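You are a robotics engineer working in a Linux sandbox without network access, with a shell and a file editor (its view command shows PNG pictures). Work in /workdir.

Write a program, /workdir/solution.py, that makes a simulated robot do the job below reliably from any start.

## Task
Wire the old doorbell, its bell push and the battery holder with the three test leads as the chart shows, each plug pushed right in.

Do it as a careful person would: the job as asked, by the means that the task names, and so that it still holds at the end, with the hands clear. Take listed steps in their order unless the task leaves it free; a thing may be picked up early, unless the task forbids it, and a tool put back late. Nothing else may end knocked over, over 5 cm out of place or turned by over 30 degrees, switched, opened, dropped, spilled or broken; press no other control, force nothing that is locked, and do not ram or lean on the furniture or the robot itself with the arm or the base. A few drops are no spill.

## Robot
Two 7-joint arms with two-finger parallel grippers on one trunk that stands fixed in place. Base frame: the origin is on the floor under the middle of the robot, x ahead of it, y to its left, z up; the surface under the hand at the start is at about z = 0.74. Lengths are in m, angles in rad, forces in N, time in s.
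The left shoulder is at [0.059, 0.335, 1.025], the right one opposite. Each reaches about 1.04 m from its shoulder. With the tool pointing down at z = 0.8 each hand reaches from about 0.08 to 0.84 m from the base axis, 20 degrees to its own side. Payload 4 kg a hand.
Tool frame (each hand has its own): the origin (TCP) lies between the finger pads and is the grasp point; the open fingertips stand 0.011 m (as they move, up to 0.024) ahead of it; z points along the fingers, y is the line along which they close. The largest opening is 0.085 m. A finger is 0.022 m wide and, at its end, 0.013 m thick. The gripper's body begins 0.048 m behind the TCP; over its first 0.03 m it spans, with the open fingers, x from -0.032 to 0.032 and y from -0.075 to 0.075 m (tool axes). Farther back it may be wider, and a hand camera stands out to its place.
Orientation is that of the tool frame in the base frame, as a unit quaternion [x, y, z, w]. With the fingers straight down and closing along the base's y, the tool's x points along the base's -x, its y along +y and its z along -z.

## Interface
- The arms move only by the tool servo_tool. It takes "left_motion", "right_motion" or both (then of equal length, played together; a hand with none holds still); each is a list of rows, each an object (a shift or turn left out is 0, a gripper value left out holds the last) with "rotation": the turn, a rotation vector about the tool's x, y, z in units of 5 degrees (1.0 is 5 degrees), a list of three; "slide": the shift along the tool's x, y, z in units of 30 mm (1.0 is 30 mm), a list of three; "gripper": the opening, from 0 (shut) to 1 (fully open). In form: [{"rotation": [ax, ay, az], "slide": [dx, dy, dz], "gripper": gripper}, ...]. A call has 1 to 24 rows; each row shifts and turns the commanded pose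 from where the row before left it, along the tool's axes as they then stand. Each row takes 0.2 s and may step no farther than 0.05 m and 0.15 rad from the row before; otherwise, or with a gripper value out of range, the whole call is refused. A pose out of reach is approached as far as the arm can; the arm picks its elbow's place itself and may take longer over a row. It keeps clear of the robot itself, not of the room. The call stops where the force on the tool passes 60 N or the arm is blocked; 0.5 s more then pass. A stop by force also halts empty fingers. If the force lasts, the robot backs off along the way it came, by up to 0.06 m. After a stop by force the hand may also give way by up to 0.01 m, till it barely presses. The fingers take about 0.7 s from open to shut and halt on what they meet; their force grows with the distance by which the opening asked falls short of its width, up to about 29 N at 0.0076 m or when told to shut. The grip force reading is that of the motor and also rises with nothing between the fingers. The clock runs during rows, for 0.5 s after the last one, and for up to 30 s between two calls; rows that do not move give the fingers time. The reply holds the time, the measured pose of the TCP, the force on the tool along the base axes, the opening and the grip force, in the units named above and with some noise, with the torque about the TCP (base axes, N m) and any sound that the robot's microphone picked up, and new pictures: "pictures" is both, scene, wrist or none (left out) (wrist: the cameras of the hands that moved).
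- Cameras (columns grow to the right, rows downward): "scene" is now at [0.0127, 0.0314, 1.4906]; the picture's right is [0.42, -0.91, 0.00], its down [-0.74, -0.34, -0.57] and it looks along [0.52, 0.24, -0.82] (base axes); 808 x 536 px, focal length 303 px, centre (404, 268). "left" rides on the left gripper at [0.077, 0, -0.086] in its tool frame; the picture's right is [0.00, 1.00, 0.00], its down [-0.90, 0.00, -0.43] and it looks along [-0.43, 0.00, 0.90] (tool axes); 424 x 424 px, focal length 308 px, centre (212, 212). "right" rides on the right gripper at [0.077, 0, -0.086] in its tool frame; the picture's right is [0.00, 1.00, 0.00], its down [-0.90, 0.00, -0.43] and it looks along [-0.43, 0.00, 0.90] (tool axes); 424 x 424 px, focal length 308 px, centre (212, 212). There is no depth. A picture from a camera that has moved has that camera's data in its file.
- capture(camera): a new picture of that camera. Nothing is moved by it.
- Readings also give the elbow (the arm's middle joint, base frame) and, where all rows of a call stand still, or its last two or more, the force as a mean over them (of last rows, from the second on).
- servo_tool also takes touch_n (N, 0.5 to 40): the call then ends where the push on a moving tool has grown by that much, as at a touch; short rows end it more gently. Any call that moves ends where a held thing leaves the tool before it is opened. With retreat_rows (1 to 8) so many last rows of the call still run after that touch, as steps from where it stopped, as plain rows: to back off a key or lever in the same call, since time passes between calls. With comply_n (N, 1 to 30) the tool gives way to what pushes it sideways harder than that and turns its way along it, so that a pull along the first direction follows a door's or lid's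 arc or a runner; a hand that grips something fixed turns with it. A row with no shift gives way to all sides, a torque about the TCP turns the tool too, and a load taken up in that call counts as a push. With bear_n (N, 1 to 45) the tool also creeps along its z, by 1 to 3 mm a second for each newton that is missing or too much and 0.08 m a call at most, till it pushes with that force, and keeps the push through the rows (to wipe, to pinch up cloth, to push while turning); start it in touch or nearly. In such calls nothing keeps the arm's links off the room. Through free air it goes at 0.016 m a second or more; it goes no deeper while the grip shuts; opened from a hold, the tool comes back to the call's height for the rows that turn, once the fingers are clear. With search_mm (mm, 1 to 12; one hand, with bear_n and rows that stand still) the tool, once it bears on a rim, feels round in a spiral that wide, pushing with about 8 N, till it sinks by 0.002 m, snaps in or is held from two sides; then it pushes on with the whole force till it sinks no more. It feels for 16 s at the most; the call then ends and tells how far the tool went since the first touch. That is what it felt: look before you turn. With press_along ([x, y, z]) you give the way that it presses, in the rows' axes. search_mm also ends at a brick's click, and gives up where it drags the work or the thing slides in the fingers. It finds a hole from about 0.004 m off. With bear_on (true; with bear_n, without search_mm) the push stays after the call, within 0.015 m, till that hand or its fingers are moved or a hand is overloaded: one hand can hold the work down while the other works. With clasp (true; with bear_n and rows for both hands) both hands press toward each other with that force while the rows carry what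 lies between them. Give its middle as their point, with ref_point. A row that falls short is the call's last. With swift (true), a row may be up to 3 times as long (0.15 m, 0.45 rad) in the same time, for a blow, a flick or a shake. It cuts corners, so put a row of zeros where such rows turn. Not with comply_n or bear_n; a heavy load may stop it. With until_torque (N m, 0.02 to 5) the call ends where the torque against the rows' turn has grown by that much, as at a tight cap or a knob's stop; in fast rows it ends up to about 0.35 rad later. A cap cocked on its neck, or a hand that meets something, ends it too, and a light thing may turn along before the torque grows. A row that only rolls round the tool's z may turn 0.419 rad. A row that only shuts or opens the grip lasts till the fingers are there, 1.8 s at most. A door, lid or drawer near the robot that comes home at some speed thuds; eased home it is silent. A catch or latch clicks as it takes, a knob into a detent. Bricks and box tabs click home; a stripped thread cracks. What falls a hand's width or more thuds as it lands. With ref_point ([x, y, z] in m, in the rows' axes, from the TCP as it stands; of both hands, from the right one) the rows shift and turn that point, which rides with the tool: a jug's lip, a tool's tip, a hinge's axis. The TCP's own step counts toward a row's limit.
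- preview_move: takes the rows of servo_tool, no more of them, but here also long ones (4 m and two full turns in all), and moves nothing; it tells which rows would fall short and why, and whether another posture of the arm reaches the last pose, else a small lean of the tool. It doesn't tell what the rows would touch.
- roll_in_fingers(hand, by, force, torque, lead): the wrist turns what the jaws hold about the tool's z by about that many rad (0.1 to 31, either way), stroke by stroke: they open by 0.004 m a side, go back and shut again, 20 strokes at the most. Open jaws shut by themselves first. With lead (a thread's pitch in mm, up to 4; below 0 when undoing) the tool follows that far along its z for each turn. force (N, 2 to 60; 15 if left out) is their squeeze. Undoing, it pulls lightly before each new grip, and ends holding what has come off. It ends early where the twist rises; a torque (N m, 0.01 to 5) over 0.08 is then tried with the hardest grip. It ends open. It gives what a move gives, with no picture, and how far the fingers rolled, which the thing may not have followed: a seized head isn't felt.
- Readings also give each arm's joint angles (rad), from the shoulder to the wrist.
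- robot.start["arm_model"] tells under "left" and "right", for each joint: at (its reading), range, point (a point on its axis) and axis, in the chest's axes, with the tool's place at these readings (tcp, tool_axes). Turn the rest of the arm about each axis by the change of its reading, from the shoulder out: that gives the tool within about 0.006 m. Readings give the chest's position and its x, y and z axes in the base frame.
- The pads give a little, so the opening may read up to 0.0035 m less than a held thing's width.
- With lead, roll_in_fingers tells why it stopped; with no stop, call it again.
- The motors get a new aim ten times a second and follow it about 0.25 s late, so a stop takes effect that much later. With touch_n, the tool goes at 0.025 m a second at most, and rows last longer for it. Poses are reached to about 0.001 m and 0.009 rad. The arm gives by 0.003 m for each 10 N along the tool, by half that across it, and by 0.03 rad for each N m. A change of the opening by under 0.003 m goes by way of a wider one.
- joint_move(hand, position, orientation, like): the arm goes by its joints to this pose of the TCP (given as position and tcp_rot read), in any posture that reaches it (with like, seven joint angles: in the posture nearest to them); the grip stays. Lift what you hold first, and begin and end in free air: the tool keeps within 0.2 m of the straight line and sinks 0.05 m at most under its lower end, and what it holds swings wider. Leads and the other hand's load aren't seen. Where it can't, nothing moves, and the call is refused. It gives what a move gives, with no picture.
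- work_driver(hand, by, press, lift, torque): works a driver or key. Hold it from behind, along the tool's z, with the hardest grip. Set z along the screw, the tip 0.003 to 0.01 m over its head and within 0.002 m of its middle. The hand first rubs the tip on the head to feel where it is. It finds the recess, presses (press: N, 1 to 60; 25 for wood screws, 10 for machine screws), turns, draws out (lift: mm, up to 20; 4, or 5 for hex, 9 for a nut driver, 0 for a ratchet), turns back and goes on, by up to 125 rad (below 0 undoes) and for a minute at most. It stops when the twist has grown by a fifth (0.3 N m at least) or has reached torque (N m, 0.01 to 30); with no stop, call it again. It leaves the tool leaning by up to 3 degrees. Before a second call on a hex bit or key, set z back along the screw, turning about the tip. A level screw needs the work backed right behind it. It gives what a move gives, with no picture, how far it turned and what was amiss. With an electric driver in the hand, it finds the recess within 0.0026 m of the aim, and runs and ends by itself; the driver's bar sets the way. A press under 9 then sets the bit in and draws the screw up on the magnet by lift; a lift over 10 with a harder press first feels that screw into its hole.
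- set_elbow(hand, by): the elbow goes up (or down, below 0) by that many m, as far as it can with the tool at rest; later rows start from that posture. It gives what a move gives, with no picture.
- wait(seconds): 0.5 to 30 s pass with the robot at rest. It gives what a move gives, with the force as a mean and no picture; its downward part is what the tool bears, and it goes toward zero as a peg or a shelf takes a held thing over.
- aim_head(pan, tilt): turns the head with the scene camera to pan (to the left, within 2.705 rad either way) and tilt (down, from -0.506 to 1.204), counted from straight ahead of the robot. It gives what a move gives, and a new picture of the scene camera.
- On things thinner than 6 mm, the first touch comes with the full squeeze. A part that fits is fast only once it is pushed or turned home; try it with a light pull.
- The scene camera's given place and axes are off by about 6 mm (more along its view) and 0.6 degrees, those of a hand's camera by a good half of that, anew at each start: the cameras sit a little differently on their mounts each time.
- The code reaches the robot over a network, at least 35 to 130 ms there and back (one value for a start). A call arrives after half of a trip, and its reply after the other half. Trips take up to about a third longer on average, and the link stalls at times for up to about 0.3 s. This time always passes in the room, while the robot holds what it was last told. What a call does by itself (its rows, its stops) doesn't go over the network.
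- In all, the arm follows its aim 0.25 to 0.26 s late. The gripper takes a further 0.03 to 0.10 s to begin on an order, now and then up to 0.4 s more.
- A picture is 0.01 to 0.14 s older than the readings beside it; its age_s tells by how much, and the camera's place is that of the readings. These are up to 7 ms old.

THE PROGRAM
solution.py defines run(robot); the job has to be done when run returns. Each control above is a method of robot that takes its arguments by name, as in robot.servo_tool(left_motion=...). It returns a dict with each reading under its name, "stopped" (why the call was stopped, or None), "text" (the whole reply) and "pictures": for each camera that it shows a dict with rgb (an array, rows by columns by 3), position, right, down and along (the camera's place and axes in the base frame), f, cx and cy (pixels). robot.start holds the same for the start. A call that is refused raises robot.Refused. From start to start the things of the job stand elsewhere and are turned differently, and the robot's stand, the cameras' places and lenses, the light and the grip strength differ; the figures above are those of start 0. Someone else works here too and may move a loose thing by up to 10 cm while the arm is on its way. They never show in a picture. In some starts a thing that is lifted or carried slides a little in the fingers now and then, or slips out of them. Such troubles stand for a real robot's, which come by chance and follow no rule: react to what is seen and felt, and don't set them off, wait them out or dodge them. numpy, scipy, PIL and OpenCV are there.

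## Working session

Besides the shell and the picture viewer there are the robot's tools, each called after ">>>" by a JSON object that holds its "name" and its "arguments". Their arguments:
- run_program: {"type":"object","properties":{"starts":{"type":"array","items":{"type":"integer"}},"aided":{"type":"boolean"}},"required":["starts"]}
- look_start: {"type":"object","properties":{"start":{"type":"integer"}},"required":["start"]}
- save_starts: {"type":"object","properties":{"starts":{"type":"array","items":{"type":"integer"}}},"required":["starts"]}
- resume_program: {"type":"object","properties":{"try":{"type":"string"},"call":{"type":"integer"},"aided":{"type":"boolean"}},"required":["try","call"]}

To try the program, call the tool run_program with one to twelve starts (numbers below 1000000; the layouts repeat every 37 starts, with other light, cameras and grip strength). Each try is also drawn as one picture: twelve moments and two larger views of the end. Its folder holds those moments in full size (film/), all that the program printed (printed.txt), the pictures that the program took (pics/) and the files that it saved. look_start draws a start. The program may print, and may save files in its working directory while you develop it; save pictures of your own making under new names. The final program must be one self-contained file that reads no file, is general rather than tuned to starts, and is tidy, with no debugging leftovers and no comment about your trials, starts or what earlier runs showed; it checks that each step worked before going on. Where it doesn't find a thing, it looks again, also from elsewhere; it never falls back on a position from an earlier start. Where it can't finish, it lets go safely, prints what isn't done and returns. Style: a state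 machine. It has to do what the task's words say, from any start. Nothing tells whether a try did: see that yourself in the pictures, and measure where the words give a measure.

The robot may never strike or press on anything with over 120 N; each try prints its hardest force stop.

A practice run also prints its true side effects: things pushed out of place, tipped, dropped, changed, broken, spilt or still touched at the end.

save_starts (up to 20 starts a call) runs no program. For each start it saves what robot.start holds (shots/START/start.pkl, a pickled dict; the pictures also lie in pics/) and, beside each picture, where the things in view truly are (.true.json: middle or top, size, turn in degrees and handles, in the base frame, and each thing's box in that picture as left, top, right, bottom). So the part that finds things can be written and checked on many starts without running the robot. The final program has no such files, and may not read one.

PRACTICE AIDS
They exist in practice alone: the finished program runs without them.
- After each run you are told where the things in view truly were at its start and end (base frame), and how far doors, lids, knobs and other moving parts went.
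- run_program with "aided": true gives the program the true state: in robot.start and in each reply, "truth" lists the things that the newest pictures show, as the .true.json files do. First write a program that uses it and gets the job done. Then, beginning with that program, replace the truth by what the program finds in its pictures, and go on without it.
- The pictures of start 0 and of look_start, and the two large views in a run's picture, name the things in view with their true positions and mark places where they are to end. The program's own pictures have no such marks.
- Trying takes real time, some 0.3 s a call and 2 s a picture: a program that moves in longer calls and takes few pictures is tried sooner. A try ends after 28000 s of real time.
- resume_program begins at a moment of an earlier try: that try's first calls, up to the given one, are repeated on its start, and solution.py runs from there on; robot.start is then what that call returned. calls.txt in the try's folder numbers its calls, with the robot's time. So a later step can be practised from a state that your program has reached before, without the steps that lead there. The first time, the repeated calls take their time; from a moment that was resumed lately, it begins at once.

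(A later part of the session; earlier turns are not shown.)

>>> {"name": "run_program", "arguments": {"starts": [14815,15311,15781,16260,16751,17234,17693,18198,18654,19147,19610,20092]}}

```text
start 14815: the program ran to its end; ended at 395 s after 211 calls; force stops 0; side effects: none; picture: runs/036_start14815/film.png
truly, at the start (base frame, m): red test lead middle [0.56, -0.125, 0.743]; red test plug middle [0.633, -0.042, 0.747], turned -74.0 degrees; red test plug middle [0.666, -0.158, 0.747], turned -74.0 degrees; blue test lead middle [0.518, 0.123, 0.744]; blue test plug middle [0.626, 0.152, 0.747], turned -106.0 degrees; blue test plug middle [0.587, 0.039, 0.747], turned -107.0 degrees; yellow test lead middle [0.503, 0.025, 0.743]; yellow test plug middle [0.686, 0.235, 0.747], turned -101.0 degrees; yellow test plug middle [0.59, -0.241, 0.747], turned -102.0 degrees
truly, at the end (base frame, m): red test lead middle [0.621, 0.115, 0.764]; red test plug middle [0.712, 0.183, 0.776], turned -90.0 degrees; red test plug middle [0.712, 0.047, 0.776], turned -90.0 degrees; blue test lead middle [0.624, -0.074, 0.757]; blue test plug middle [0.712, -0.007, 0.776], turned -90.0 degrees; blue test plug middle [0.712, -0.143, 0.776], turned -90.0 degrees; yellow test lead middle [0.589, 0.027, 0.751]; yellow test plug middle [0.713, 0.237, 0.776], turned -90.0 degrees; yellow test plug middle [0.712, -0.197, 0.776], turned -90.0 degrees
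All six plugs are right in.

start 15311: the program ran to its end; ended at 381 s after 201 calls; force stops 0; side effects: none; picture: runs/036_start15311/film.png
truly, at the start (base frame, m): red test lead middle [0.421, -0.108, 0.743]; red test plug middle [0.494, -0.024, 0.747], turned -74.0 degrees; red test plug middle [0.527, -0.14, 0.747], turned -74.0 degrees; blue test lead middle [0.392, 0.05, 0.743]; blue test plug middle [0.463, 0.134, 0.747], turned -73.0 degrees; blue test plug middle [0.498, 0.019, 0.747], turned -73.0 degrees; yellow test lead middle [0.47, -0.107, 0.747]; yellow test plug middle [0.544, 0.132, 0.747], turned -87.0 degrees; yellow test plug middle [0.574, -0.352, 0.747], turned -86.0 degrees
truly, at the end (base frame, m): red test lead middle [0.521, 0.115, 0.764]; red test plug middle [0.613, 0.183, 0.776], turned -90.0 degrees; red test plug middle [0.613, 0.047, 0.776], turned -90.0 degrees; blue test lead middle [0.522, -0.073, 0.763]; blue test plug middle [0.612, -0.007, 0.776], turned -90.0 degrees; blue test plug middle [0.612, -0.143, 0.776], turned -90.0 degrees; yellow test lead middle [0.488, 0.015, 0.751]; yellow test plug middle [0.613, 0.237, 0.776], turned -90.0 degrees; yellow test plug middle [0.612, -0.197, 0.776], turned -90.0 degrees
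All six plugs are right in.

start 15781: the program ran to its end; ended at 488 s after 244 calls; force stops 0; side effects: none; picture: runs/036_start15781/film.png
truly, at the start (base frame, m): red test lead middle [0.497, -0.141, 0.743]; red test plug middle [0.601, -0.107, 0.747], turned -105.0 degrees; red test plug middle [0.574, -0.221, 0.747], turned -104.0 degrees; blue test lead middle [0.584, -0.032, 0.743]; blue test plug middle [0.653, 0.058, 0.747], turned -71.0 degrees; blue test plug middle [0.693, -0.055, 0.747], turned -71.0 degrees; yellow test lead middle [0.498, -0.231, 0.742]; yellow test plug middle [0.578, 0.036, 0.747], turned -74.0 degrees; yellow test plug middle [0.684, -0.437, 0.747], turned -77.0 degrees
truly, at the end (base frame, m): red test lead middle [0.632, 0.031, 0.761]; red test plug middle [0.712, 0.083, 0.776], turned -90.0 degrees; red test plug middle [0.712, -0.053, 0.776], turned -90.0 degrees; blue test lead middle [0.619, -0.177, 0.764]; blue test plug middle [0.712, -0.107, 0.776], turned -90.0 degrees; blue test plug middle [0.712, -0.243, 0.776], turned -90.0 degrees; yellow test lead middle [0.559, -0.084, 0.751]; yellow test plug middle [0.713, 0.137, 0.776], turned -90.0 degrees; yellow test plug middle [0.712, -0.297, 0.776], turned -90.0 degrees
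All six plugs are right in.

start 16260: the program ran to its end; ended at 369 s after 195 calls; force stops 0; side effects: none; picture: runs/036_start16260/film.png
truly, at the start (base frame, m): red test lead middle [0.489, -0.053, 0.745]; red test plug middle [0.599, -0.062, 0.747], turned -127.0 degrees; red test plug middle [0.527, -0.158, 0.747], turned -127.0 degrees; blue test lead middle [0.492, 0.025, 0.743]; blue test plug middle [0.532, 0.128, 0.747], turned -54.0 degrees; blue test plug middle [0.602, 0.03, 0.747], turned -54.0 degrees; yellow test lead middle [0.448, 0.037, 0.742]; yellow test plug middle [0.597, 0.27, 0.747], turned -94.0 degrees; yellow test plug middle [0.566, -0.214, 0.747], turned -94.0 degrees
truly, at the end (base frame, m): red test lead middle [0.571, 0.065, 0.765]; red test plug middle [0.662, 0.133, 0.776], turned -90.0 degrees; red test plug middle [0.662, -0.003, 0.776], turned -90.0 degrees; blue test lead middle [0.575, -0.136, 0.763]; blue test plug middle [0.662, -0.057, 0.776], turned -90.0 degrees; blue test plug middle [0.662, -0.193, 0.776], turned -90.0 degrees; yellow test lead middle [0.508, -0.025, 0.751]; yellow test plug middle [0.663, 0.187, 0.776], turned -90.0 degrees; yellow test plug middle [0.662, -0.247, 0.776], turned -90.0 degrees
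All six plugs are right in.

start 16751: the program ran to its end; ended at 398 s after 218 calls; force stops 0; side effects: none; picture: runs/036_start16751/film.png
truly, at the start (base frame, m): red test lead middle [0.429, 0.008, 0.744]; red test plug middle [0.538, -0.005, 0.747], turned -131.0 degrees; red test plug middle [0.463, -0.099, 0.747], turned -130.0 degrees; blue test lead middle [0.465, 0.058, 0.743]; blue test plug middle [0.508, 0.159, 0.747], turned -56.0 degrees; blue test plug middle [0.575, 0.059, 0.747], turned -56.0 degrees; yellow test lead middle [0.381, -0.14, 0.743]; yellow test plug middle [0.501, 0.111, 0.747], turned -87.0 degrees; yellow test plug middle [0.528, -0.375, 0.747], turned -87.0 degrees; wiring chart middle [0.817, -0.052, 0.873], turned -101.0 degrees
truly, at the end (base frame, m): red test lead middle [0.471, 0.065, 0.765]; red test plug middle [0.563, 0.133, 0.776], turned -90.0 degrees; red test plug middle [0.562, -0.003, 0.776], turned -90.0 degrees; blue test lead middle [0.472, -0.124, 0.765]; blue test plug middle [0.562, -0.057, 0.776], turned -90.0 degrees; blue test plug middle [0.562, -0.193, 0.776], turned -90.0 degrees; yellow test lead middle [0.408, -0.032, 0.751]; yellow test plug middle [0.562, 0.187, 0.776], turned -90.0 degrees; yellow test plug middle [0.562, -0.247, 0.776], turned -90.0 degrees
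All six plugs are right in.

start 17234: the program ran to its end; ended at 365 s after 202 calls; force stops 0; side effects: none; picture: runs/036_start17234/film.png
truly, at the start (base frame, m): red test lead middle [0.45, -0.013, 0.743]; red test plug middle [0.56, 0.007, 0.747], turned -112.0 degrees; red test plug middle [0.514, -0.104, 0.747], turned -112.0 degrees; blue test lead middle [0.428, 0.106, 0.744]; blue test plug middle [0.534, 0.166, 0.747], turned -89.0 degrees; blue test plug middle [0.503, 0.018, 0.752], turned -106.0 degrees; yellow test lead middle [0.423, 0.053, 0.742]; yellow test plug middle [0.574, 0.286, 0.747], turned -93.0 degrees; yellow test plug middle [0.549, -0.198, 0.747], turned -93.0 degrees; wiring chart middle [0.841, 0.109, 0.873], turned -87.0 degrees
truly, at the end (base frame, m): red test lead middle [0.521, 0.115, 0.765]; red test plug middle [0.612, 0.183, 0.776], turned -90.0 degrees; red test plug middle [0.612, 0.047, 0.776], turned -90.0 degrees; blue test lead middle [0.522, -0.075, 0.765]; blue test plug middle [0.612, -0.007, 0.776], turned -90.0 degrees; blue test plug middle [0.612, -0.143, 0.776], turned -90.0 degrees; yellow test lead middle [0.458, 0.03, 0.751]; yellow test plug middle [0.613, 0.237, 0.776], turned -90.0 degrees; yellow test plug middle [0.612, -0.197, 0.776], turned -90.0 degrees
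All six plugs are right in.

start 17693: the program ran to its end; ended at 374 s after 195 calls; force stops 0; side effects: none; picture: runs/036_start17693/film.png
truly, at the start (base frame, m): red test lead middle [0.44, 0.15, 0.743]; red test plug middle [0.542, 0.194, 0.747], turned -99.0 degrees; red test plug middle [0.523, 0.075, 0.747], turned -99.0 degrees; blue test lead middle [0.395, 0.218, 0.744]; blue test plug middle [0.502, 0.245, 0.747], turned -109.0 degrees; blue test plug middle [0.463, 0.131, 0.747], turned -109.0 degrees; yellow test lead middle [0.35, 0.065, 0.742]; yellow test plug middle [0.45, 0.323, 0.747], turned -82.0 degrees; yellow test plug middle [0.515, -0.158, 0.747], turned -82.0 degrees; wiring chart middle [0.818, 0.248, 0.873], turned -79.0 degrees; roll of cloth tape middle [0.87, 0.58, 0.764], turned -80.0 degrees
truly, at the end (base frame, m): red test lead middle [0.471, 0.215, 0.765]; red test plug middle [0.563, 0.283, 0.776], turned -90.0 degrees; red test plug middle [0.563, 0.147, 0.776], turned -90.0 degrees; blue test lead middle [0.472, 0.026, 0.765]; blue test plug middle [0.562, 0.093, 0.776], turned -90.0 degrees; blue test plug middle [0.562, -0.043, 0.776], turned -90.0 degrees; yellow test lead middle [0.408, 0.117, 0.751]; yellow test plug middle [0.563, 0.337, 0.776], turned -90.0 degrees; yellow test plug middle [0.562, -0.097, 0.776], turned -90.0 degrees; brown reel insulator middle [0.47, -0.67, 0.754], turned -90.0 degrees; wiring chart middle [0.818, 0.248, 0.873], turned -79.0 degrees
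All six plugs are right in.

start 18198: the program ran to its end; ended at 508 s after 268 calls; force stops 0; side effects: none; picture: runs/036_start18198/film.png
truly, at the start (base frame, m): red test lead middle [0.504, 0.164, 0.743]; red test plug middle [0.614, 0.175, 0.747], turned -117.0 degrees; red test plug middle [0.56, 0.068, 0.747], turned -117.0 degrees; blue test lead middle [0.44, 0.226, 0.744]; blue test plug middle [0.548, 0.256, 0.747], turned -106.0 degrees; blue test plug middle [0.512, 0.148, 0.747], turned -102.0 degrees; yellow test lead middle [0.469, 0.098, 0.743]; yellow test plug middle [0.596, 0.341, 0.747], turned -89.0 degrees; yellow test plug middle [0.61, -0.144, 0.747], turned -88.0 degrees
truly, at the end (base frame, m): red test lead middle [0.571, 0.215, 0.764]; red test plug middle [0.662, 0.283, 0.776], turned -90.0 degrees; red test plug middle [0.662, 0.147, 0.776], turned -90.0 degrees; blue test lead middle [0.572, 0.018, 0.761]; blue test plug middle [0.662, 0.093, 0.776], turned -90.0 degrees; blue test plug middle [0.662, -0.043, 0.776], turned -90.0 degrees; yellow test lead middle [0.536, 0.113, 0.752]; yellow test plug middle [0.662, 0.337, 0.776], turned -90.0 degrees; yellow test plug middle [0.662, -0.097, 0.776], turned -90.0 degrees; brown reel insulator middle [0.57, -0.67, 0.754], turned -90.0 degrees
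All six plugs are right in.

start 18654: the program ran to its end; ended at 470 s after 243 calls; force stops 0; side effects: none; picture: runs/036_start18654/film.png
truly, at the start (base frame, m): red test lead middle [0.491, 0.043, 0.744]; red test plug middle [0.599, 0.067, 0.747], turned -110.0 degrees; red test plug middle [0.558, -0.046, 0.747], turned -111.0 degrees; blue test lead middle [0.465, 0.167, 0.744]; blue test plug middle [0.556, 0.228, 0.747], turned -89.0 degrees; blue test plug middle [0.56, 0.108, 0.747], turned -90.0 degrees; yellow test lead middle [0.532, 0.0, 0.742]; yellow test plug middle [0.651, 0.25, 0.747], turned -87.0 degrees; yellow test plug middle [0.679, -0.234, 0.747], turned -87.0 degrees
truly, at the end (base frame, m): red test lead middle [0.621, 0.215, 0.765]; red test plug middle [0.713, 0.283, 0.776], turned -90.0 degrees; red test plug middle [0.712, 0.147, 0.776], turned -90.0 degrees; blue test lead middle [0.622, 0.024, 0.764]; blue test plug middle [0.712, 0.093, 0.776], turned -90.0 degrees; blue test plug middle [0.712, -0.043, 0.776], turned -90.0 degrees; yellow test lead middle [0.563, 0.101, 0.75]; yellow test plug middle [0.713, 0.337, 0.776], turned -90.0 degrees; yellow test plug middle [0.712, -0.097, 0.776], turned -90.0 degrees
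The red plug for battery + has missed the hole.
All six plugs are right in.

start 19147: the program ran to its end; ended at 505 s after 257 calls; force stops 0; side effects: none; picture: runs/036_start19147/film.png
truly, at the start (base frame, m): red test lead middle [0.467, -0.164, 0.743]; red test plug middle [0.566, -0.116, 0.747], turned -97.0 degrees; red test plug middle [0.552, -0.236, 0.747], turned -97.0 degrees; blue test lead middle [0.48, 0.007, 0.743]; blue test plug middle [0.584, 0.041, 0.747], turned -105.0 degrees; blue test plug middle [0.554, -0.075, 0.747], turned -105.0 degrees; yellow test lead middle [0.378, -0.111, 0.742]; yellow test plug middle [0.476, 0.148, 0.747], turned -82.0 degrees; yellow test plug middle [0.544, -0.333, 0.747], turned -82.0 degrees
truly, at the end (base frame, m): red test lead middle [0.522, 0.016, 0.765]; red test plug middle [0.612, 0.083, 0.776], turned -90.0 degrees; red test plug middle [0.612, -0.053, 0.776], turned -90.0 degrees; blue test lead middle [0.522, -0.176, 0.765]; blue test plug middle [0.612, -0.107, 0.776], turned -90.0 degrees; blue test plug middle [0.612, -0.243, 0.776], turned -90.0 degrees; yellow test lead middle [0.458, -0.097, 0.75]; yellow test plug middle [0.612, 0.137, 0.776], turned -90.0 degrees; yellow test plug middle [0.612, -0.297, 0.776], turned -90.0 degrees
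All six plugs are right in.

start 19610: the program ran to its end; ended at 369 s after 197 calls; force stops 0; side effects: none; picture: runs/036_start19610/film.png
truly, at the start (base frame, m): red test lead middle [0.456, -0.017, 0.744]; red test plug middle [0.504, 0.082, 0.747], turned -56.0 degrees; red test plug middle [0.566, -0.013, 0.747], turned -58.0 degrees; blue test lead middle [0.482, 0.113, 0.749]; blue test plug middle [0.522, 0.215, 0.747], turned -54.0 degrees; blue test plug middle [0.593, 0.117, 0.747], turned -54.0 degrees; yellow test lead middle [0.462, 0.172, 0.743]; yellow test plug middle [0.631, 0.395, 0.747], turned -97.0 degrees; yellow test plug middle [0.555, -0.102, 0.747], turned -103.0 degrees
truly, at the end (base frame, m): red test lead middle [0.522, 0.165, 0.761]; red test plug middle [0.612, 0.233, 0.776], turned -90.0 degrees; red test plug middle [0.613, 0.097, 0.776], turned -90.0 degrees; blue test lead middle [0.521, -0.024, 0.771]; blue test plug middle [0.613, 0.043, 0.776], turned -90.0 degrees; blue test plug middle [0.612, -0.093, 0.776], turned -90.0 degrees; yellow test lead middle [0.49, 0.051, 0.752]; yellow test plug middle [0.613, 0.287, 0.776], turned -90.0 degrees; yellow test plug middle [0.612, -0.147, 0.776], turned -90.0 degrees
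All six plugs are right in.

start 20092: the program ran to its end; ended at 418 s after 216 calls; force stops 0; side effects: none; picture: runs/036_start20092/film.png
truly, at the start (base frame, m): red test lead middle [0.481, 0.006, 0.743]; red test plug middle [0.583, 0.049, 0.747], turned -101.0 degrees; red test plug middle [0.562, -0.069, 0.747], turned -100.0 degrees; blue test lead middle [0.594, 0.041, 0.743]; blue test plug middle [0.67, 0.12, 0.747], turned -77.0 degrees; blue test plug middle [0.697, 0.003, 0.747], turned -77.0 degrees; yellow test lead middle [0.467, 0.081, 0.742]; yellow test plug middle [0.619, 0.314, 0.747], turned -94.0 degrees; yellow test plug middle [0.586, -0.17, 0.747], turned -94.0 degrees
truly, at the end (base frame, m): red test lead middle [0.621, 0.164, 0.765]; red test plug middle [0.713, 0.233, 0.776], turned -90.0 degrees; red test plug middle [0.712, 0.097, 0.776], turned -90.0 degrees; blue test lead middle [0.622, -0.025, 0.765]; blue test plug middle [0.712, 0.043, 0.776], turned -90.0 degrees; blue test plug middle [0.712, -0.093, 0.776], turned -90.0 degrees; yellow test lead middle [0.56, 0.079, 0.751]; yellow test plug middle [0.713, 0.287, 0.776], turned -90.0 degrees; yellow test plug middle [0.712, -0.147, 0.776], turned -90.0 degrees
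The red plug for battery + sits askew in the fingers and is set down to be gripped anew.
All six plugs are right in.
```

View /workdir/runs/036_start14815/film.png

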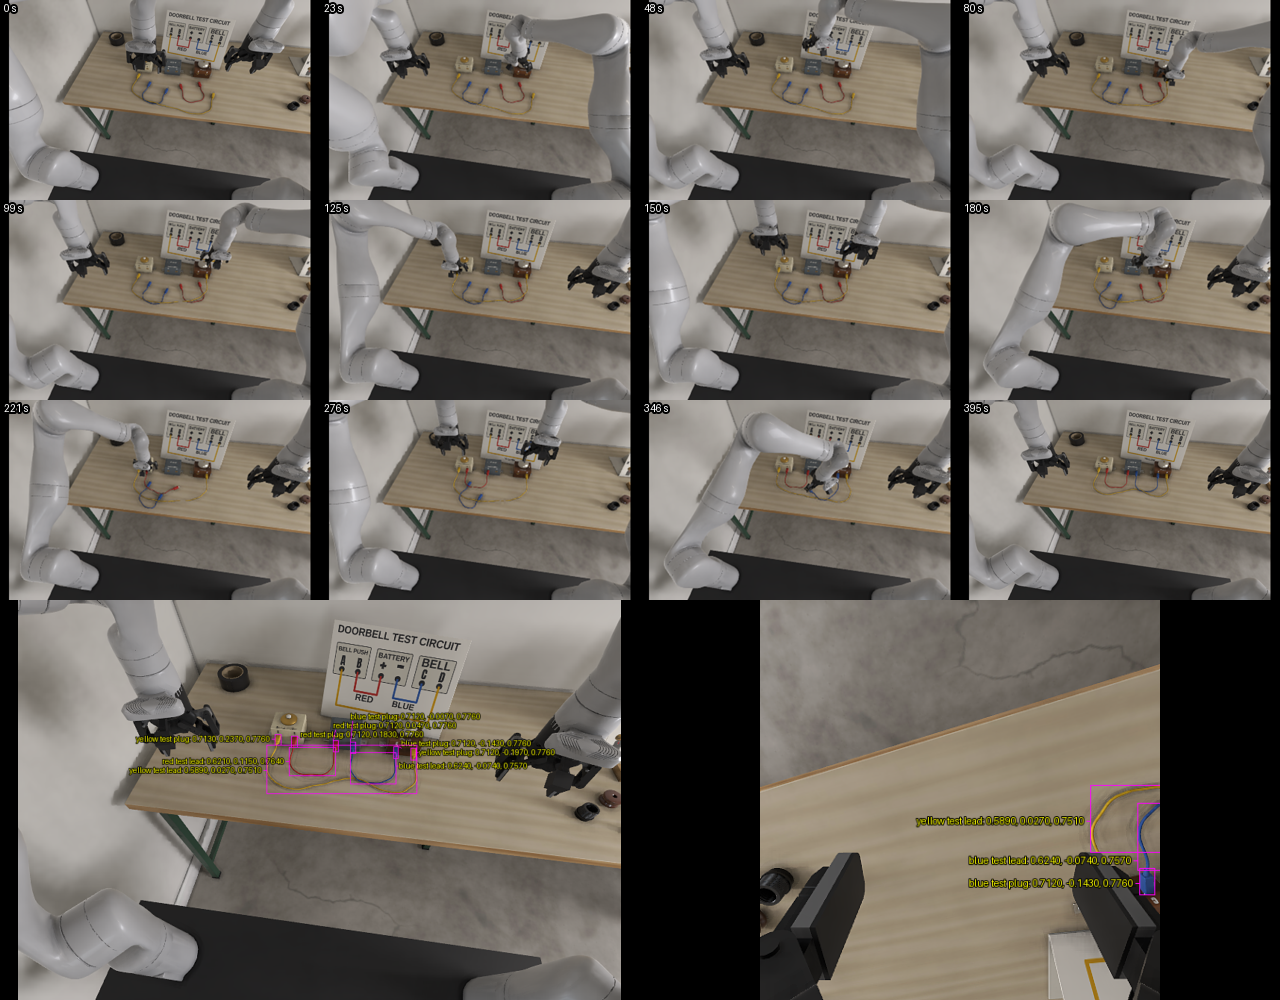

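>>> {"name": "run_program", "arguments": {"starts": [92502,126210,159918,193626,227336,261044,294752,328460,362168,395876,429584,463293]}}

```text
start 92502: the program ran to its end; ended at 365 s after 201 calls; force stops 0; side effects: none; picture: runs/037_start92502/film.png
truly, at the start (base frame, m): red test lead middle [0.44, 0.121, 0.743]; red test plug middle [0.543, 0.162, 0.747], turned -101.0 degrees; red test plug middle [0.52, 0.044, 0.747], turned -101.0 degrees; blue test lead middle [0.315, 0.151, 0.744]; blue test plug middle [0.418, 0.192, 0.747], turned -101.0 degrees; blue test plug middle [0.394, 0.074, 0.747], turned -101.0 degrees; yellow test lead middle [0.387, 0.048, 0.742]; yellow test plug middle [0.496, 0.302, 0.747], turned -84.0 degrees; yellow test plug middle [0.545, -0.181, 0.747], turned -84.0 degrees; wiring chart middle [0.829, 0.168, 0.873], turned -83.0 degrees
truly, at the end (base frame, m): red test lead middle [0.471, 0.165, 0.765]; red test plug middle [0.563, 0.233, 0.776], turned -90.0 degrees; red test plug middle [0.563, 0.097, 0.776], turned -90.0 degrees; blue test lead middle [0.472, -0.025, 0.765]; blue test plug middle [0.562, 0.043, 0.776], turned -90.0 degrees; blue test plug middle [0.562, -0.093, 0.776], turned -90.0 degrees; yellow test lead middle [0.411, 0.059, 0.751]; yellow test plug middle [0.563, 0.287, 0.776], turned -90.0 degrees; yellow test plug middle [0.562, -0.147, 0.776], turned -90.0 degrees
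All six plugs are right in.

start 126210: the program ran to its end; ended at 415 s after 219 calls; force stops 0; side effects: none; picture: runs/037_start126210/film.png
truly, at the start (base frame, m): red test lead middle [0.553, -0.039, 0.743]; red test plug middle [0.627, 0.032, 0.747], turned -84.0 degrees; red test plug middle [0.663, -0.08, 0.747], turned -82.0 degrees; blue test lead middle [0.588, 0.168, 0.743]; blue test plug middle [0.682, 0.226, 0.747], turned -91.0 degrees; blue test plug middle [0.679, 0.106, 0.747], turned -91.0 degrees; yellow test lead middle [0.529, 0.111, 0.742]; yellow test plug middle [0.688, 0.343, 0.747], turned -93.0 degrees; yellow test plug middle [0.658, -0.139, 0.747], turned -97.0 degrees
truly, at the end (base frame, m): red test lead middle [0.621, 0.115, 0.764]; red test plug middle [0.712, 0.183, 0.776], turned -90.0 degrees; red test plug middle [0.712, 0.047, 0.776], turned -90.0 degrees; blue test lead middle [0.622, -0.075, 0.764]; blue test plug middle [0.712, -0.007, 0.776], turned -90.0 degrees; blue test plug middle [0.712, -0.143, 0.776], turned -90.0 degrees; yellow test lead middle [0.559, 0.027, 0.751]; yellow test plug middle [0.713, 0.237, 0.776], turned -90.0 degrees; yellow test plug middle [0.712, -0.197, 0.776], turned -90.0 degrees
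The red plug for bell push B sits askew in the fingers and is set down to be gripped anew.
All six plugs are right in.

start 159918: the program ran to its end; ended at 409 s after 224 calls; force stops 0; side effects: none; picture: runs/037_start159918/film.png
truly, at the start (base frame, m): red test lead middle [0.441, -0.116, 0.743]; red test plug middle [0.551, -0.097, 0.747], turned -113.0 degrees; red test plug middle [0.504, -0.208, 0.747], turned -113.0 degrees; blue test lead middle [0.443, 0.076, 0.743]; blue test plug middle [0.544, 0.119, 0.747], turned -100.0 degrees; blue test plug middle [0.523, 0.001, 0.747], turned -100.0 degrees; yellow test lead middle [0.417, -0.081, 0.742]; yellow test plug middle [0.562, 0.155, 0.747], turned -93.0 degrees; yellow test plug middle [0.539, -0.329, 0.747], turned -93.0 degrees
truly, at the end (base frame, m): red test lead middle [0.521, 0.065, 0.765]; red test plug middle [0.613, 0.133, 0.776], turned -90.0 degrees; red test plug middle [0.612, -0.003, 0.776], turned -90.0 degrees; blue test lead middle [0.522, -0.125, 0.765]; blue test plug middle [0.612, -0.057, 0.776], turned -90.0 degrees; blue test plug middle [0.612, -0.193, 0.776], turned -90.0 degrees; yellow test lead middle [0.458, -0.036, 0.751]; yellow test plug middle [0.613, 0.187, 0.776], turned -90.0 degrees; yellow test plug middle [0.612, -0.247, 0.776], turned -90.0 degrees
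The red plug for battery + sits askew in the fingers and is set down to be gripped anew.
All six plugs are right in.

start 193626: the program ran to its end; ended at 369 s after 192 calls; force stops 0; side effects: none; picture: runs/037_start193626/film.png
truly, at the start (base frame, m): red test lead middle [0.497, 0.018, 0.743]; red test plug middle [0.607, 0.029, 0.747], turned -117.0 degrees; red test plug middle [0.553, -0.078, 0.747], turned -117.0 degrees; blue test lead middle [0.507, 0.172, 0.743]; blue test plug middle [0.613, 0.204, 0.747], turned -106.0 degrees; blue test plug middle [0.58, 0.089, 0.747], turned -106.0 degrees; yellow test lead middle [0.65, 0.151, 0.742]; yellow test plug middle [0.772, 0.379, 0.747], turned -98.0 degrees; yellow test plug middle [0.701, -0.101, 0.747], turned -98.0 degrees
truly, at the end (base frame, m): red test lead middle [0.621, 0.115, 0.764]; red test plug middle [0.713, 0.183, 0.776], turned -90.0 degrees; red test plug middle [0.712, 0.047, 0.776], turned -90.0 degrees; blue test lead middle [0.622, -0.075, 0.765]; blue test plug middle [0.712, -0.007, 0.776], turned -90.0 degrees; blue test plug middle [0.712, -0.143, 0.776], turned -90.0 degrees; yellow test lead middle [0.622, 0.044, 0.75]; yellow test plug middle [0.713, 0.237, 0.776], turned -90.0 degrees; yellow test plug middle [0.712, -0.197, 0.776], turned -90.0 degrees
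The yellow plug for bell D has missed the hole.
All six plugs are right in.

start 227336: the program ran to its end; ended at 479 s after 251 calls; force stops 0; side effects: none; picture: runs/037_start227336/film.png
truly, at the start (base frame, m): red test lead middle [0.39, 0.027, 0.743]; red test plug middle [0.497, 0.047, 0.747], turned -113.0 degrees; red test plug middle [0.455, -0.065, 0.747], turned -115.0 degrees; blue test lead middle [0.333, 0.125, 0.745]; blue test plug middle [0.397, 0.216, 0.747], turned -67.0 degrees; blue test plug middle [0.441, 0.104, 0.747], turned -68.0 degrees; yellow test lead middle [0.374, 0.091, 0.743]; yellow test plug middle [0.496, 0.34, 0.747], turned -87.0 degrees; yellow test plug middle [0.521, -0.144, 0.747], turned -89.0 degrees
truly, at the end (base frame, m): red test lead middle [0.471, 0.165, 0.765]; red test plug middle [0.562, 0.233, 0.776], turned -90.0 degrees; red test plug middle [0.562, 0.097, 0.776], turned -90.0 degrees; blue test lead middle [0.472, -0.025, 0.764]; blue test plug middle [0.562, 0.043, 0.776], turned -90.0 degrees; blue test plug middle [0.562, -0.093, 0.776], turned -90.0 degrees; yellow test lead middle [0.411, 0.08, 0.751]; yellow test plug middle [0.563, 0.287, 0.776], turned -90.0 degrees; yellow test plug middle [0.562, -0.147, 0.776], turned -90.0 degrees
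The blue plug for bell C has missed the hole.
The blue plug for bell C has missed the hole.
The blue plug for bell C sits askew in the fingers and is set down to be gripped anew.
The blue plug for battery - sits askew in the fingers and is set down to be gripped anew.
All six plugs are right in.

start 261044: the program ran to its end; ended at 363 s after 200 calls; force stops 0; side effects: none; picture: runs/037_start261044/film.png
truly, at the start (base frame, m): red test lead middle [0.518, -0.045, 0.743]; red test plug middle [0.61, 0.017, 0.747], turned -89.0 degrees; red test plug middle [0.613, -0.103, 0.747], turned -89.0 degrees; blue test lead middle [0.593, 0.197, 0.743]; blue test plug middle [0.678, 0.268, 0.747], turned -83.0 degrees; blue test plug middle [0.692, 0.149, 0.747], turned -83.0 degrees; yellow test lead middle [0.46, 0.044, 0.742]; yellow test plug middle [0.607, 0.279, 0.747], turned -93.0 degrees; yellow test plug middle [0.579, -0.205, 0.747], turned -93.0 degrees
truly, at the end (base frame, m): red test lead middle [0.621, 0.165, 0.765]; red test plug middle [0.712, 0.233, 0.776], turned -90.0 degrees; red test plug middle [0.712, 0.097, 0.776], turned -90.0 degrees; blue test lead middle [0.622, -0.025, 0.765]; blue test plug middle [0.712, 0.043, 0.776], turned -90.0 degrees; blue test plug middle [0.712, -0.093, 0.776], turned -90.0 degrees; yellow test lead middle [0.558, 0.069, 0.75]; yellow test plug middle [0.712, 0.287, 0.776], turned -90.0 degrees; yellow test plug middle [0.712, -0.147, 0.776], turned -90.0 degrees
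All six plugs are right in.

start 294752: the program ran to its end; ended at 334 s after 177 calls; force stops 0; side effects: none; picture: runs/037_start294752/film.png
truly, at the start (base frame, m): red test lead middle [0.507, 0.022, 0.743]; red test plug middle [0.604, 0.084, 0.747], turned -93.0 degrees; red test plug middle [0.597, -0.036, 0.747], turned -93.0 degrees; blue test lead middle [0.437, 0.18, 0.745]; blue test plug middle [0.544, 0.207, 0.747], turned -108.0 degrees; blue test plug middle [0.506, 0.094, 0.747], turned -109.0 degrees; yellow test lead middle [0.462, 0.126, 0.742]; yellow test plug middle [0.572, 0.38, 0.747], turned -84.0 degrees; yellow test plug middle [0.609, -0.104, 0.747], turned -86.0 degrees
truly, at the end (base frame, m): red test lead middle [0.571, 0.158, 0.765]; red test plug middle [0.663, 0.233, 0.776], turned -90.0 degrees; red test plug middle [0.662, 0.097, 0.776], turned -90.0 degrees; blue test lead middle [0.572, -0.025, 0.765]; blue test plug middle [0.662, 0.043, 0.776], turned -90.0 degrees; blue test plug middle [0.662, -0.093, 0.776], turned -90.0 degrees; yellow test lead middle [0.513, 0.085, 0.751]; yellow test plug middle [0.663, 0.287, 0.776], turned -90.0 degrees; yellow test plug middle [0.662, -0.147, 0.776], turned -90.0 degrees
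All six plugs are right in.

start 328460: the program ran to its end; ended at 377 s after 196 calls; force stops 0; side effects: none; picture: runs/037_start328460/film.png
truly, at the start (base frame, m): red test lead middle [0.433, -0.172, 0.743]; red test plug middle [0.544, -0.17, 0.747], turned -122.0 degrees; red test plug middle [0.481, -0.272, 0.747], turned -122.0 degrees; blue test lead middle [0.447, -0.01, 0.743]; blue test plug middle [0.549, 0.033, 0.747], turned -100.0 degrees; blue test plug middle [0.528, -0.085, 0.747], turned -100.0 degrees; yellow test lead middle [0.424, 0.014, 0.743]; yellow test plug middle [0.533, 0.268, 0.747], turned -84.0 degrees; yellow test plug middle [0.58, -0.214, 0.747], turned -85.0 degrees
truly, at the end (base frame, m): red test lead middle [0.521, 0.015, 0.765]; red test plug middle [0.613, 0.083, 0.776], turned -90.0 degrees; red test plug middle [0.612, -0.053, 0.776], turned -90.0 degrees; blue test lead middle [0.522, -0.175, 0.765]; blue test plug middle [0.612, -0.107, 0.776], turned -90.0 degrees; blue test plug middle [0.612, -0.243, 0.776], turned -90.0 degrees; yellow test lead middle [0.461, -0.075, 0.751]; yellow test plug middle [0.613, 0.137, 0.776], turned -90.0 degrees; yellow test plug middle [0.612, -0.297, 0.776], turned -90.0 degrees
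All six plugs are right in.

start 362168: the program ran to its end; ended at 349 s after 184 calls; force stops 0; side effects: none; picture: runs/037_start362168/film.png
truly, at the start (base frame, m): red test lead middle [0.548, 0.015, 0.743]; red test plug middle [0.636, 0.082, 0.747], turned -85.0 degrees; red test plug middle [0.646, -0.038, 0.747], turned -85.0 degrees; blue test lead middle [0.488, 0.069, 0.744]; blue test plug middle [0.573, 0.139, 0.747], turned -84.0 degrees; blue test plug middle [0.586, 0.019, 0.747], turned -84.0 degrees; yellow test lead middle [0.467, 0.09, 0.742]; yellow test plug middle [0.649, 0.299, 0.747], turned -102.0 degrees; yellow test plug middle [0.547, -0.175, 0.747], turned -102.0 degrees
truly, at the end (base frame, m): red test lead middle [0.571, 0.115, 0.764]; red test plug middle [0.663, 0.183, 0.776], turned -90.0 degrees; red test plug middle [0.662, 0.047, 0.776], turned -90.0 degrees; blue test lead middle [0.572, -0.075, 0.764]; blue test plug middle [0.662, -0.007, 0.776], turned -90.0 degrees; blue test plug middle [0.662, -0.143, 0.776], turned -90.0 degrees; yellow test lead middle [0.507, 0.03, 0.751]; yellow test plug middle [0.663, 0.237, 0.776], turned -90.0 degrees; yellow test plug middle [0.662, -0.197, 0.776], turned -90.0 degrees
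The yellow plug for bell push A has missed the hole.
All six plugs are right in.

start 395876: the program ran to its end; ended at 363 s after 206 calls; force stops 0; side effects: none; picture: runs/037_start395876/film.png
truly, at the start (base frame, m): red test lead middle [0.577, -0.072, 0.743]; red test plug middle [0.687, -0.06, 0.747], turned -117.0 degrees; red test plug middle [0.633, -0.167, 0.747], turned -117.0 degrees; blue test lead middle [0.503, 0.153, 0.743]; blue test plug middle [0.599, 0.208, 0.747], turned -94.0 degrees; blue test plug middle [0.592, 0.088, 0.747], turned -93.0 degrees; yellow test lead middle [0.469, 0.088, 0.742]; yellow test plug middle [0.66, 0.289, 0.747], turned -104.0 degrees; yellow test plug middle [0.54, -0.18, 0.747], turned -104.0 degrees
truly, at the end (base frame, m): red test lead middle [0.622, 0.113, 0.763]; red test plug middle [0.713, 0.183, 0.776], turned -90.0 degrees; red test plug middle [0.712, 0.047, 0.776], turned -90.0 degrees; blue test lead middle [0.622, -0.075, 0.765]; blue test plug middle [0.712, -0.007, 0.776], turned -90.0 degrees; blue test plug middle [0.712, -0.143, 0.776], turned -90.0 degrees; yellow test lead middle [0.562, 0.034, 0.751]; yellow test plug middle [0.712, 0.237, 0.776], turned -90.0 degrees; yellow test plug middle [0.712, -0.197, 0.776], turned -90.0 degrees
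All six plugs are right in.

start 429584: the program ran to its end; ended at 546 s after 296 calls; force stops 0; side effects: none; picture: runs/037_start429584/film.png
truly, at the start (base frame, m): red test lead middle [0.336, -0.171, 0.745]; red test plug middle [0.418, -0.097, 0.747], turned -81.0 degrees; red test plug middle [0.437, -0.216, 0.747], turned -81.0 degrees; blue test lead middle [0.388, 0.104, 0.745]; blue test plug middle [0.5, 0.109, 0.747], turned -120.0 degrees; blue test plug middle [0.438, 0.011, 0.747], turned -116.0 degrees; yellow test lead middle [0.385, -0.028, 0.742]; yellow test plug middle [0.531, 0.206, 0.747], turned -93.0 degrees; yellow test plug middle [0.505, -0.278, 0.747], turned -93.0 degrees; wiring chart middle [0.804, -0.084, 0.873], turned -94.0 degrees
truly, at the end (base frame, m): red test lead middle [0.472, 0.011, 0.761]; red test plug middle [0.562, 0.083, 0.776], turned -90.0 degrees; red test plug middle [0.562, -0.053, 0.776], turned -90.0 degrees; blue test lead middle [0.472, -0.174, 0.762]; blue test plug middle [0.562, -0.107, 0.776], turned -90.0 degrees; blue test plug middle [0.562, -0.243, 0.776], turned -90.0 degrees; yellow test lead middle [0.445, -0.059, 0.753]; yellow test plug middle [0.562, 0.137, 0.776], turned -90.0 degrees; yellow test plug middle [0.562, -0.297, 0.776], turned -90.0 degrees
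The blue plug for bell C sits askew in the fingers and is set down to be gripped anew.
All six plugs are right in.

start 463293: the program ran to its end; ended at 454 s after 229 calls; force stops 0; side effects: none; picture: runs/037_start463293/film.png
truly, at the start (base frame, m): red test lead middle [0.474, -0.173, 0.745]; red test plug middle [0.581, -0.145, 0.747], turned -108.0 degrees; red test plug middle [0.545, -0.258, 0.747], turned -107.0 degrees; blue test lead middle [0.515, 0.037, 0.743]; blue test plug middle [0.588, 0.119, 0.747], turned -74.0 degrees; blue test plug middle [0.62, 0.004, 0.747], turned -74.0 degrees; yellow test lead middle [0.502, -0.208, 0.743]; yellow test plug middle [0.588, 0.056, 0.747], turned -80.0 degrees; yellow test plug middle [0.679, -0.421, 0.747], turned -79.0 degrees
truly, at the end (base frame, m): red test lead middle [0.571, 0.015, 0.765]; red test plug middle [0.662, 0.083, 0.776], turned -90.0 degrees; red test plug middle [0.662, -0.053, 0.776], turned -90.0 degrees; blue test lead middle [0.572, -0.174, 0.761]; blue test plug middle [0.662, -0.107, 0.776], turned -90.0 degrees; blue test plug middle [0.662, -0.243, 0.776], turned -90.0 degrees; yellow test lead middle [0.54, -0.07, 0.753]; yellow test plug middle [0.663, 0.137, 0.776], turned -90.0 degrees; yellow test plug middle [0.662, -0.297, 0.776], turned -90.0 degrees
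All six plugs are right in.
```

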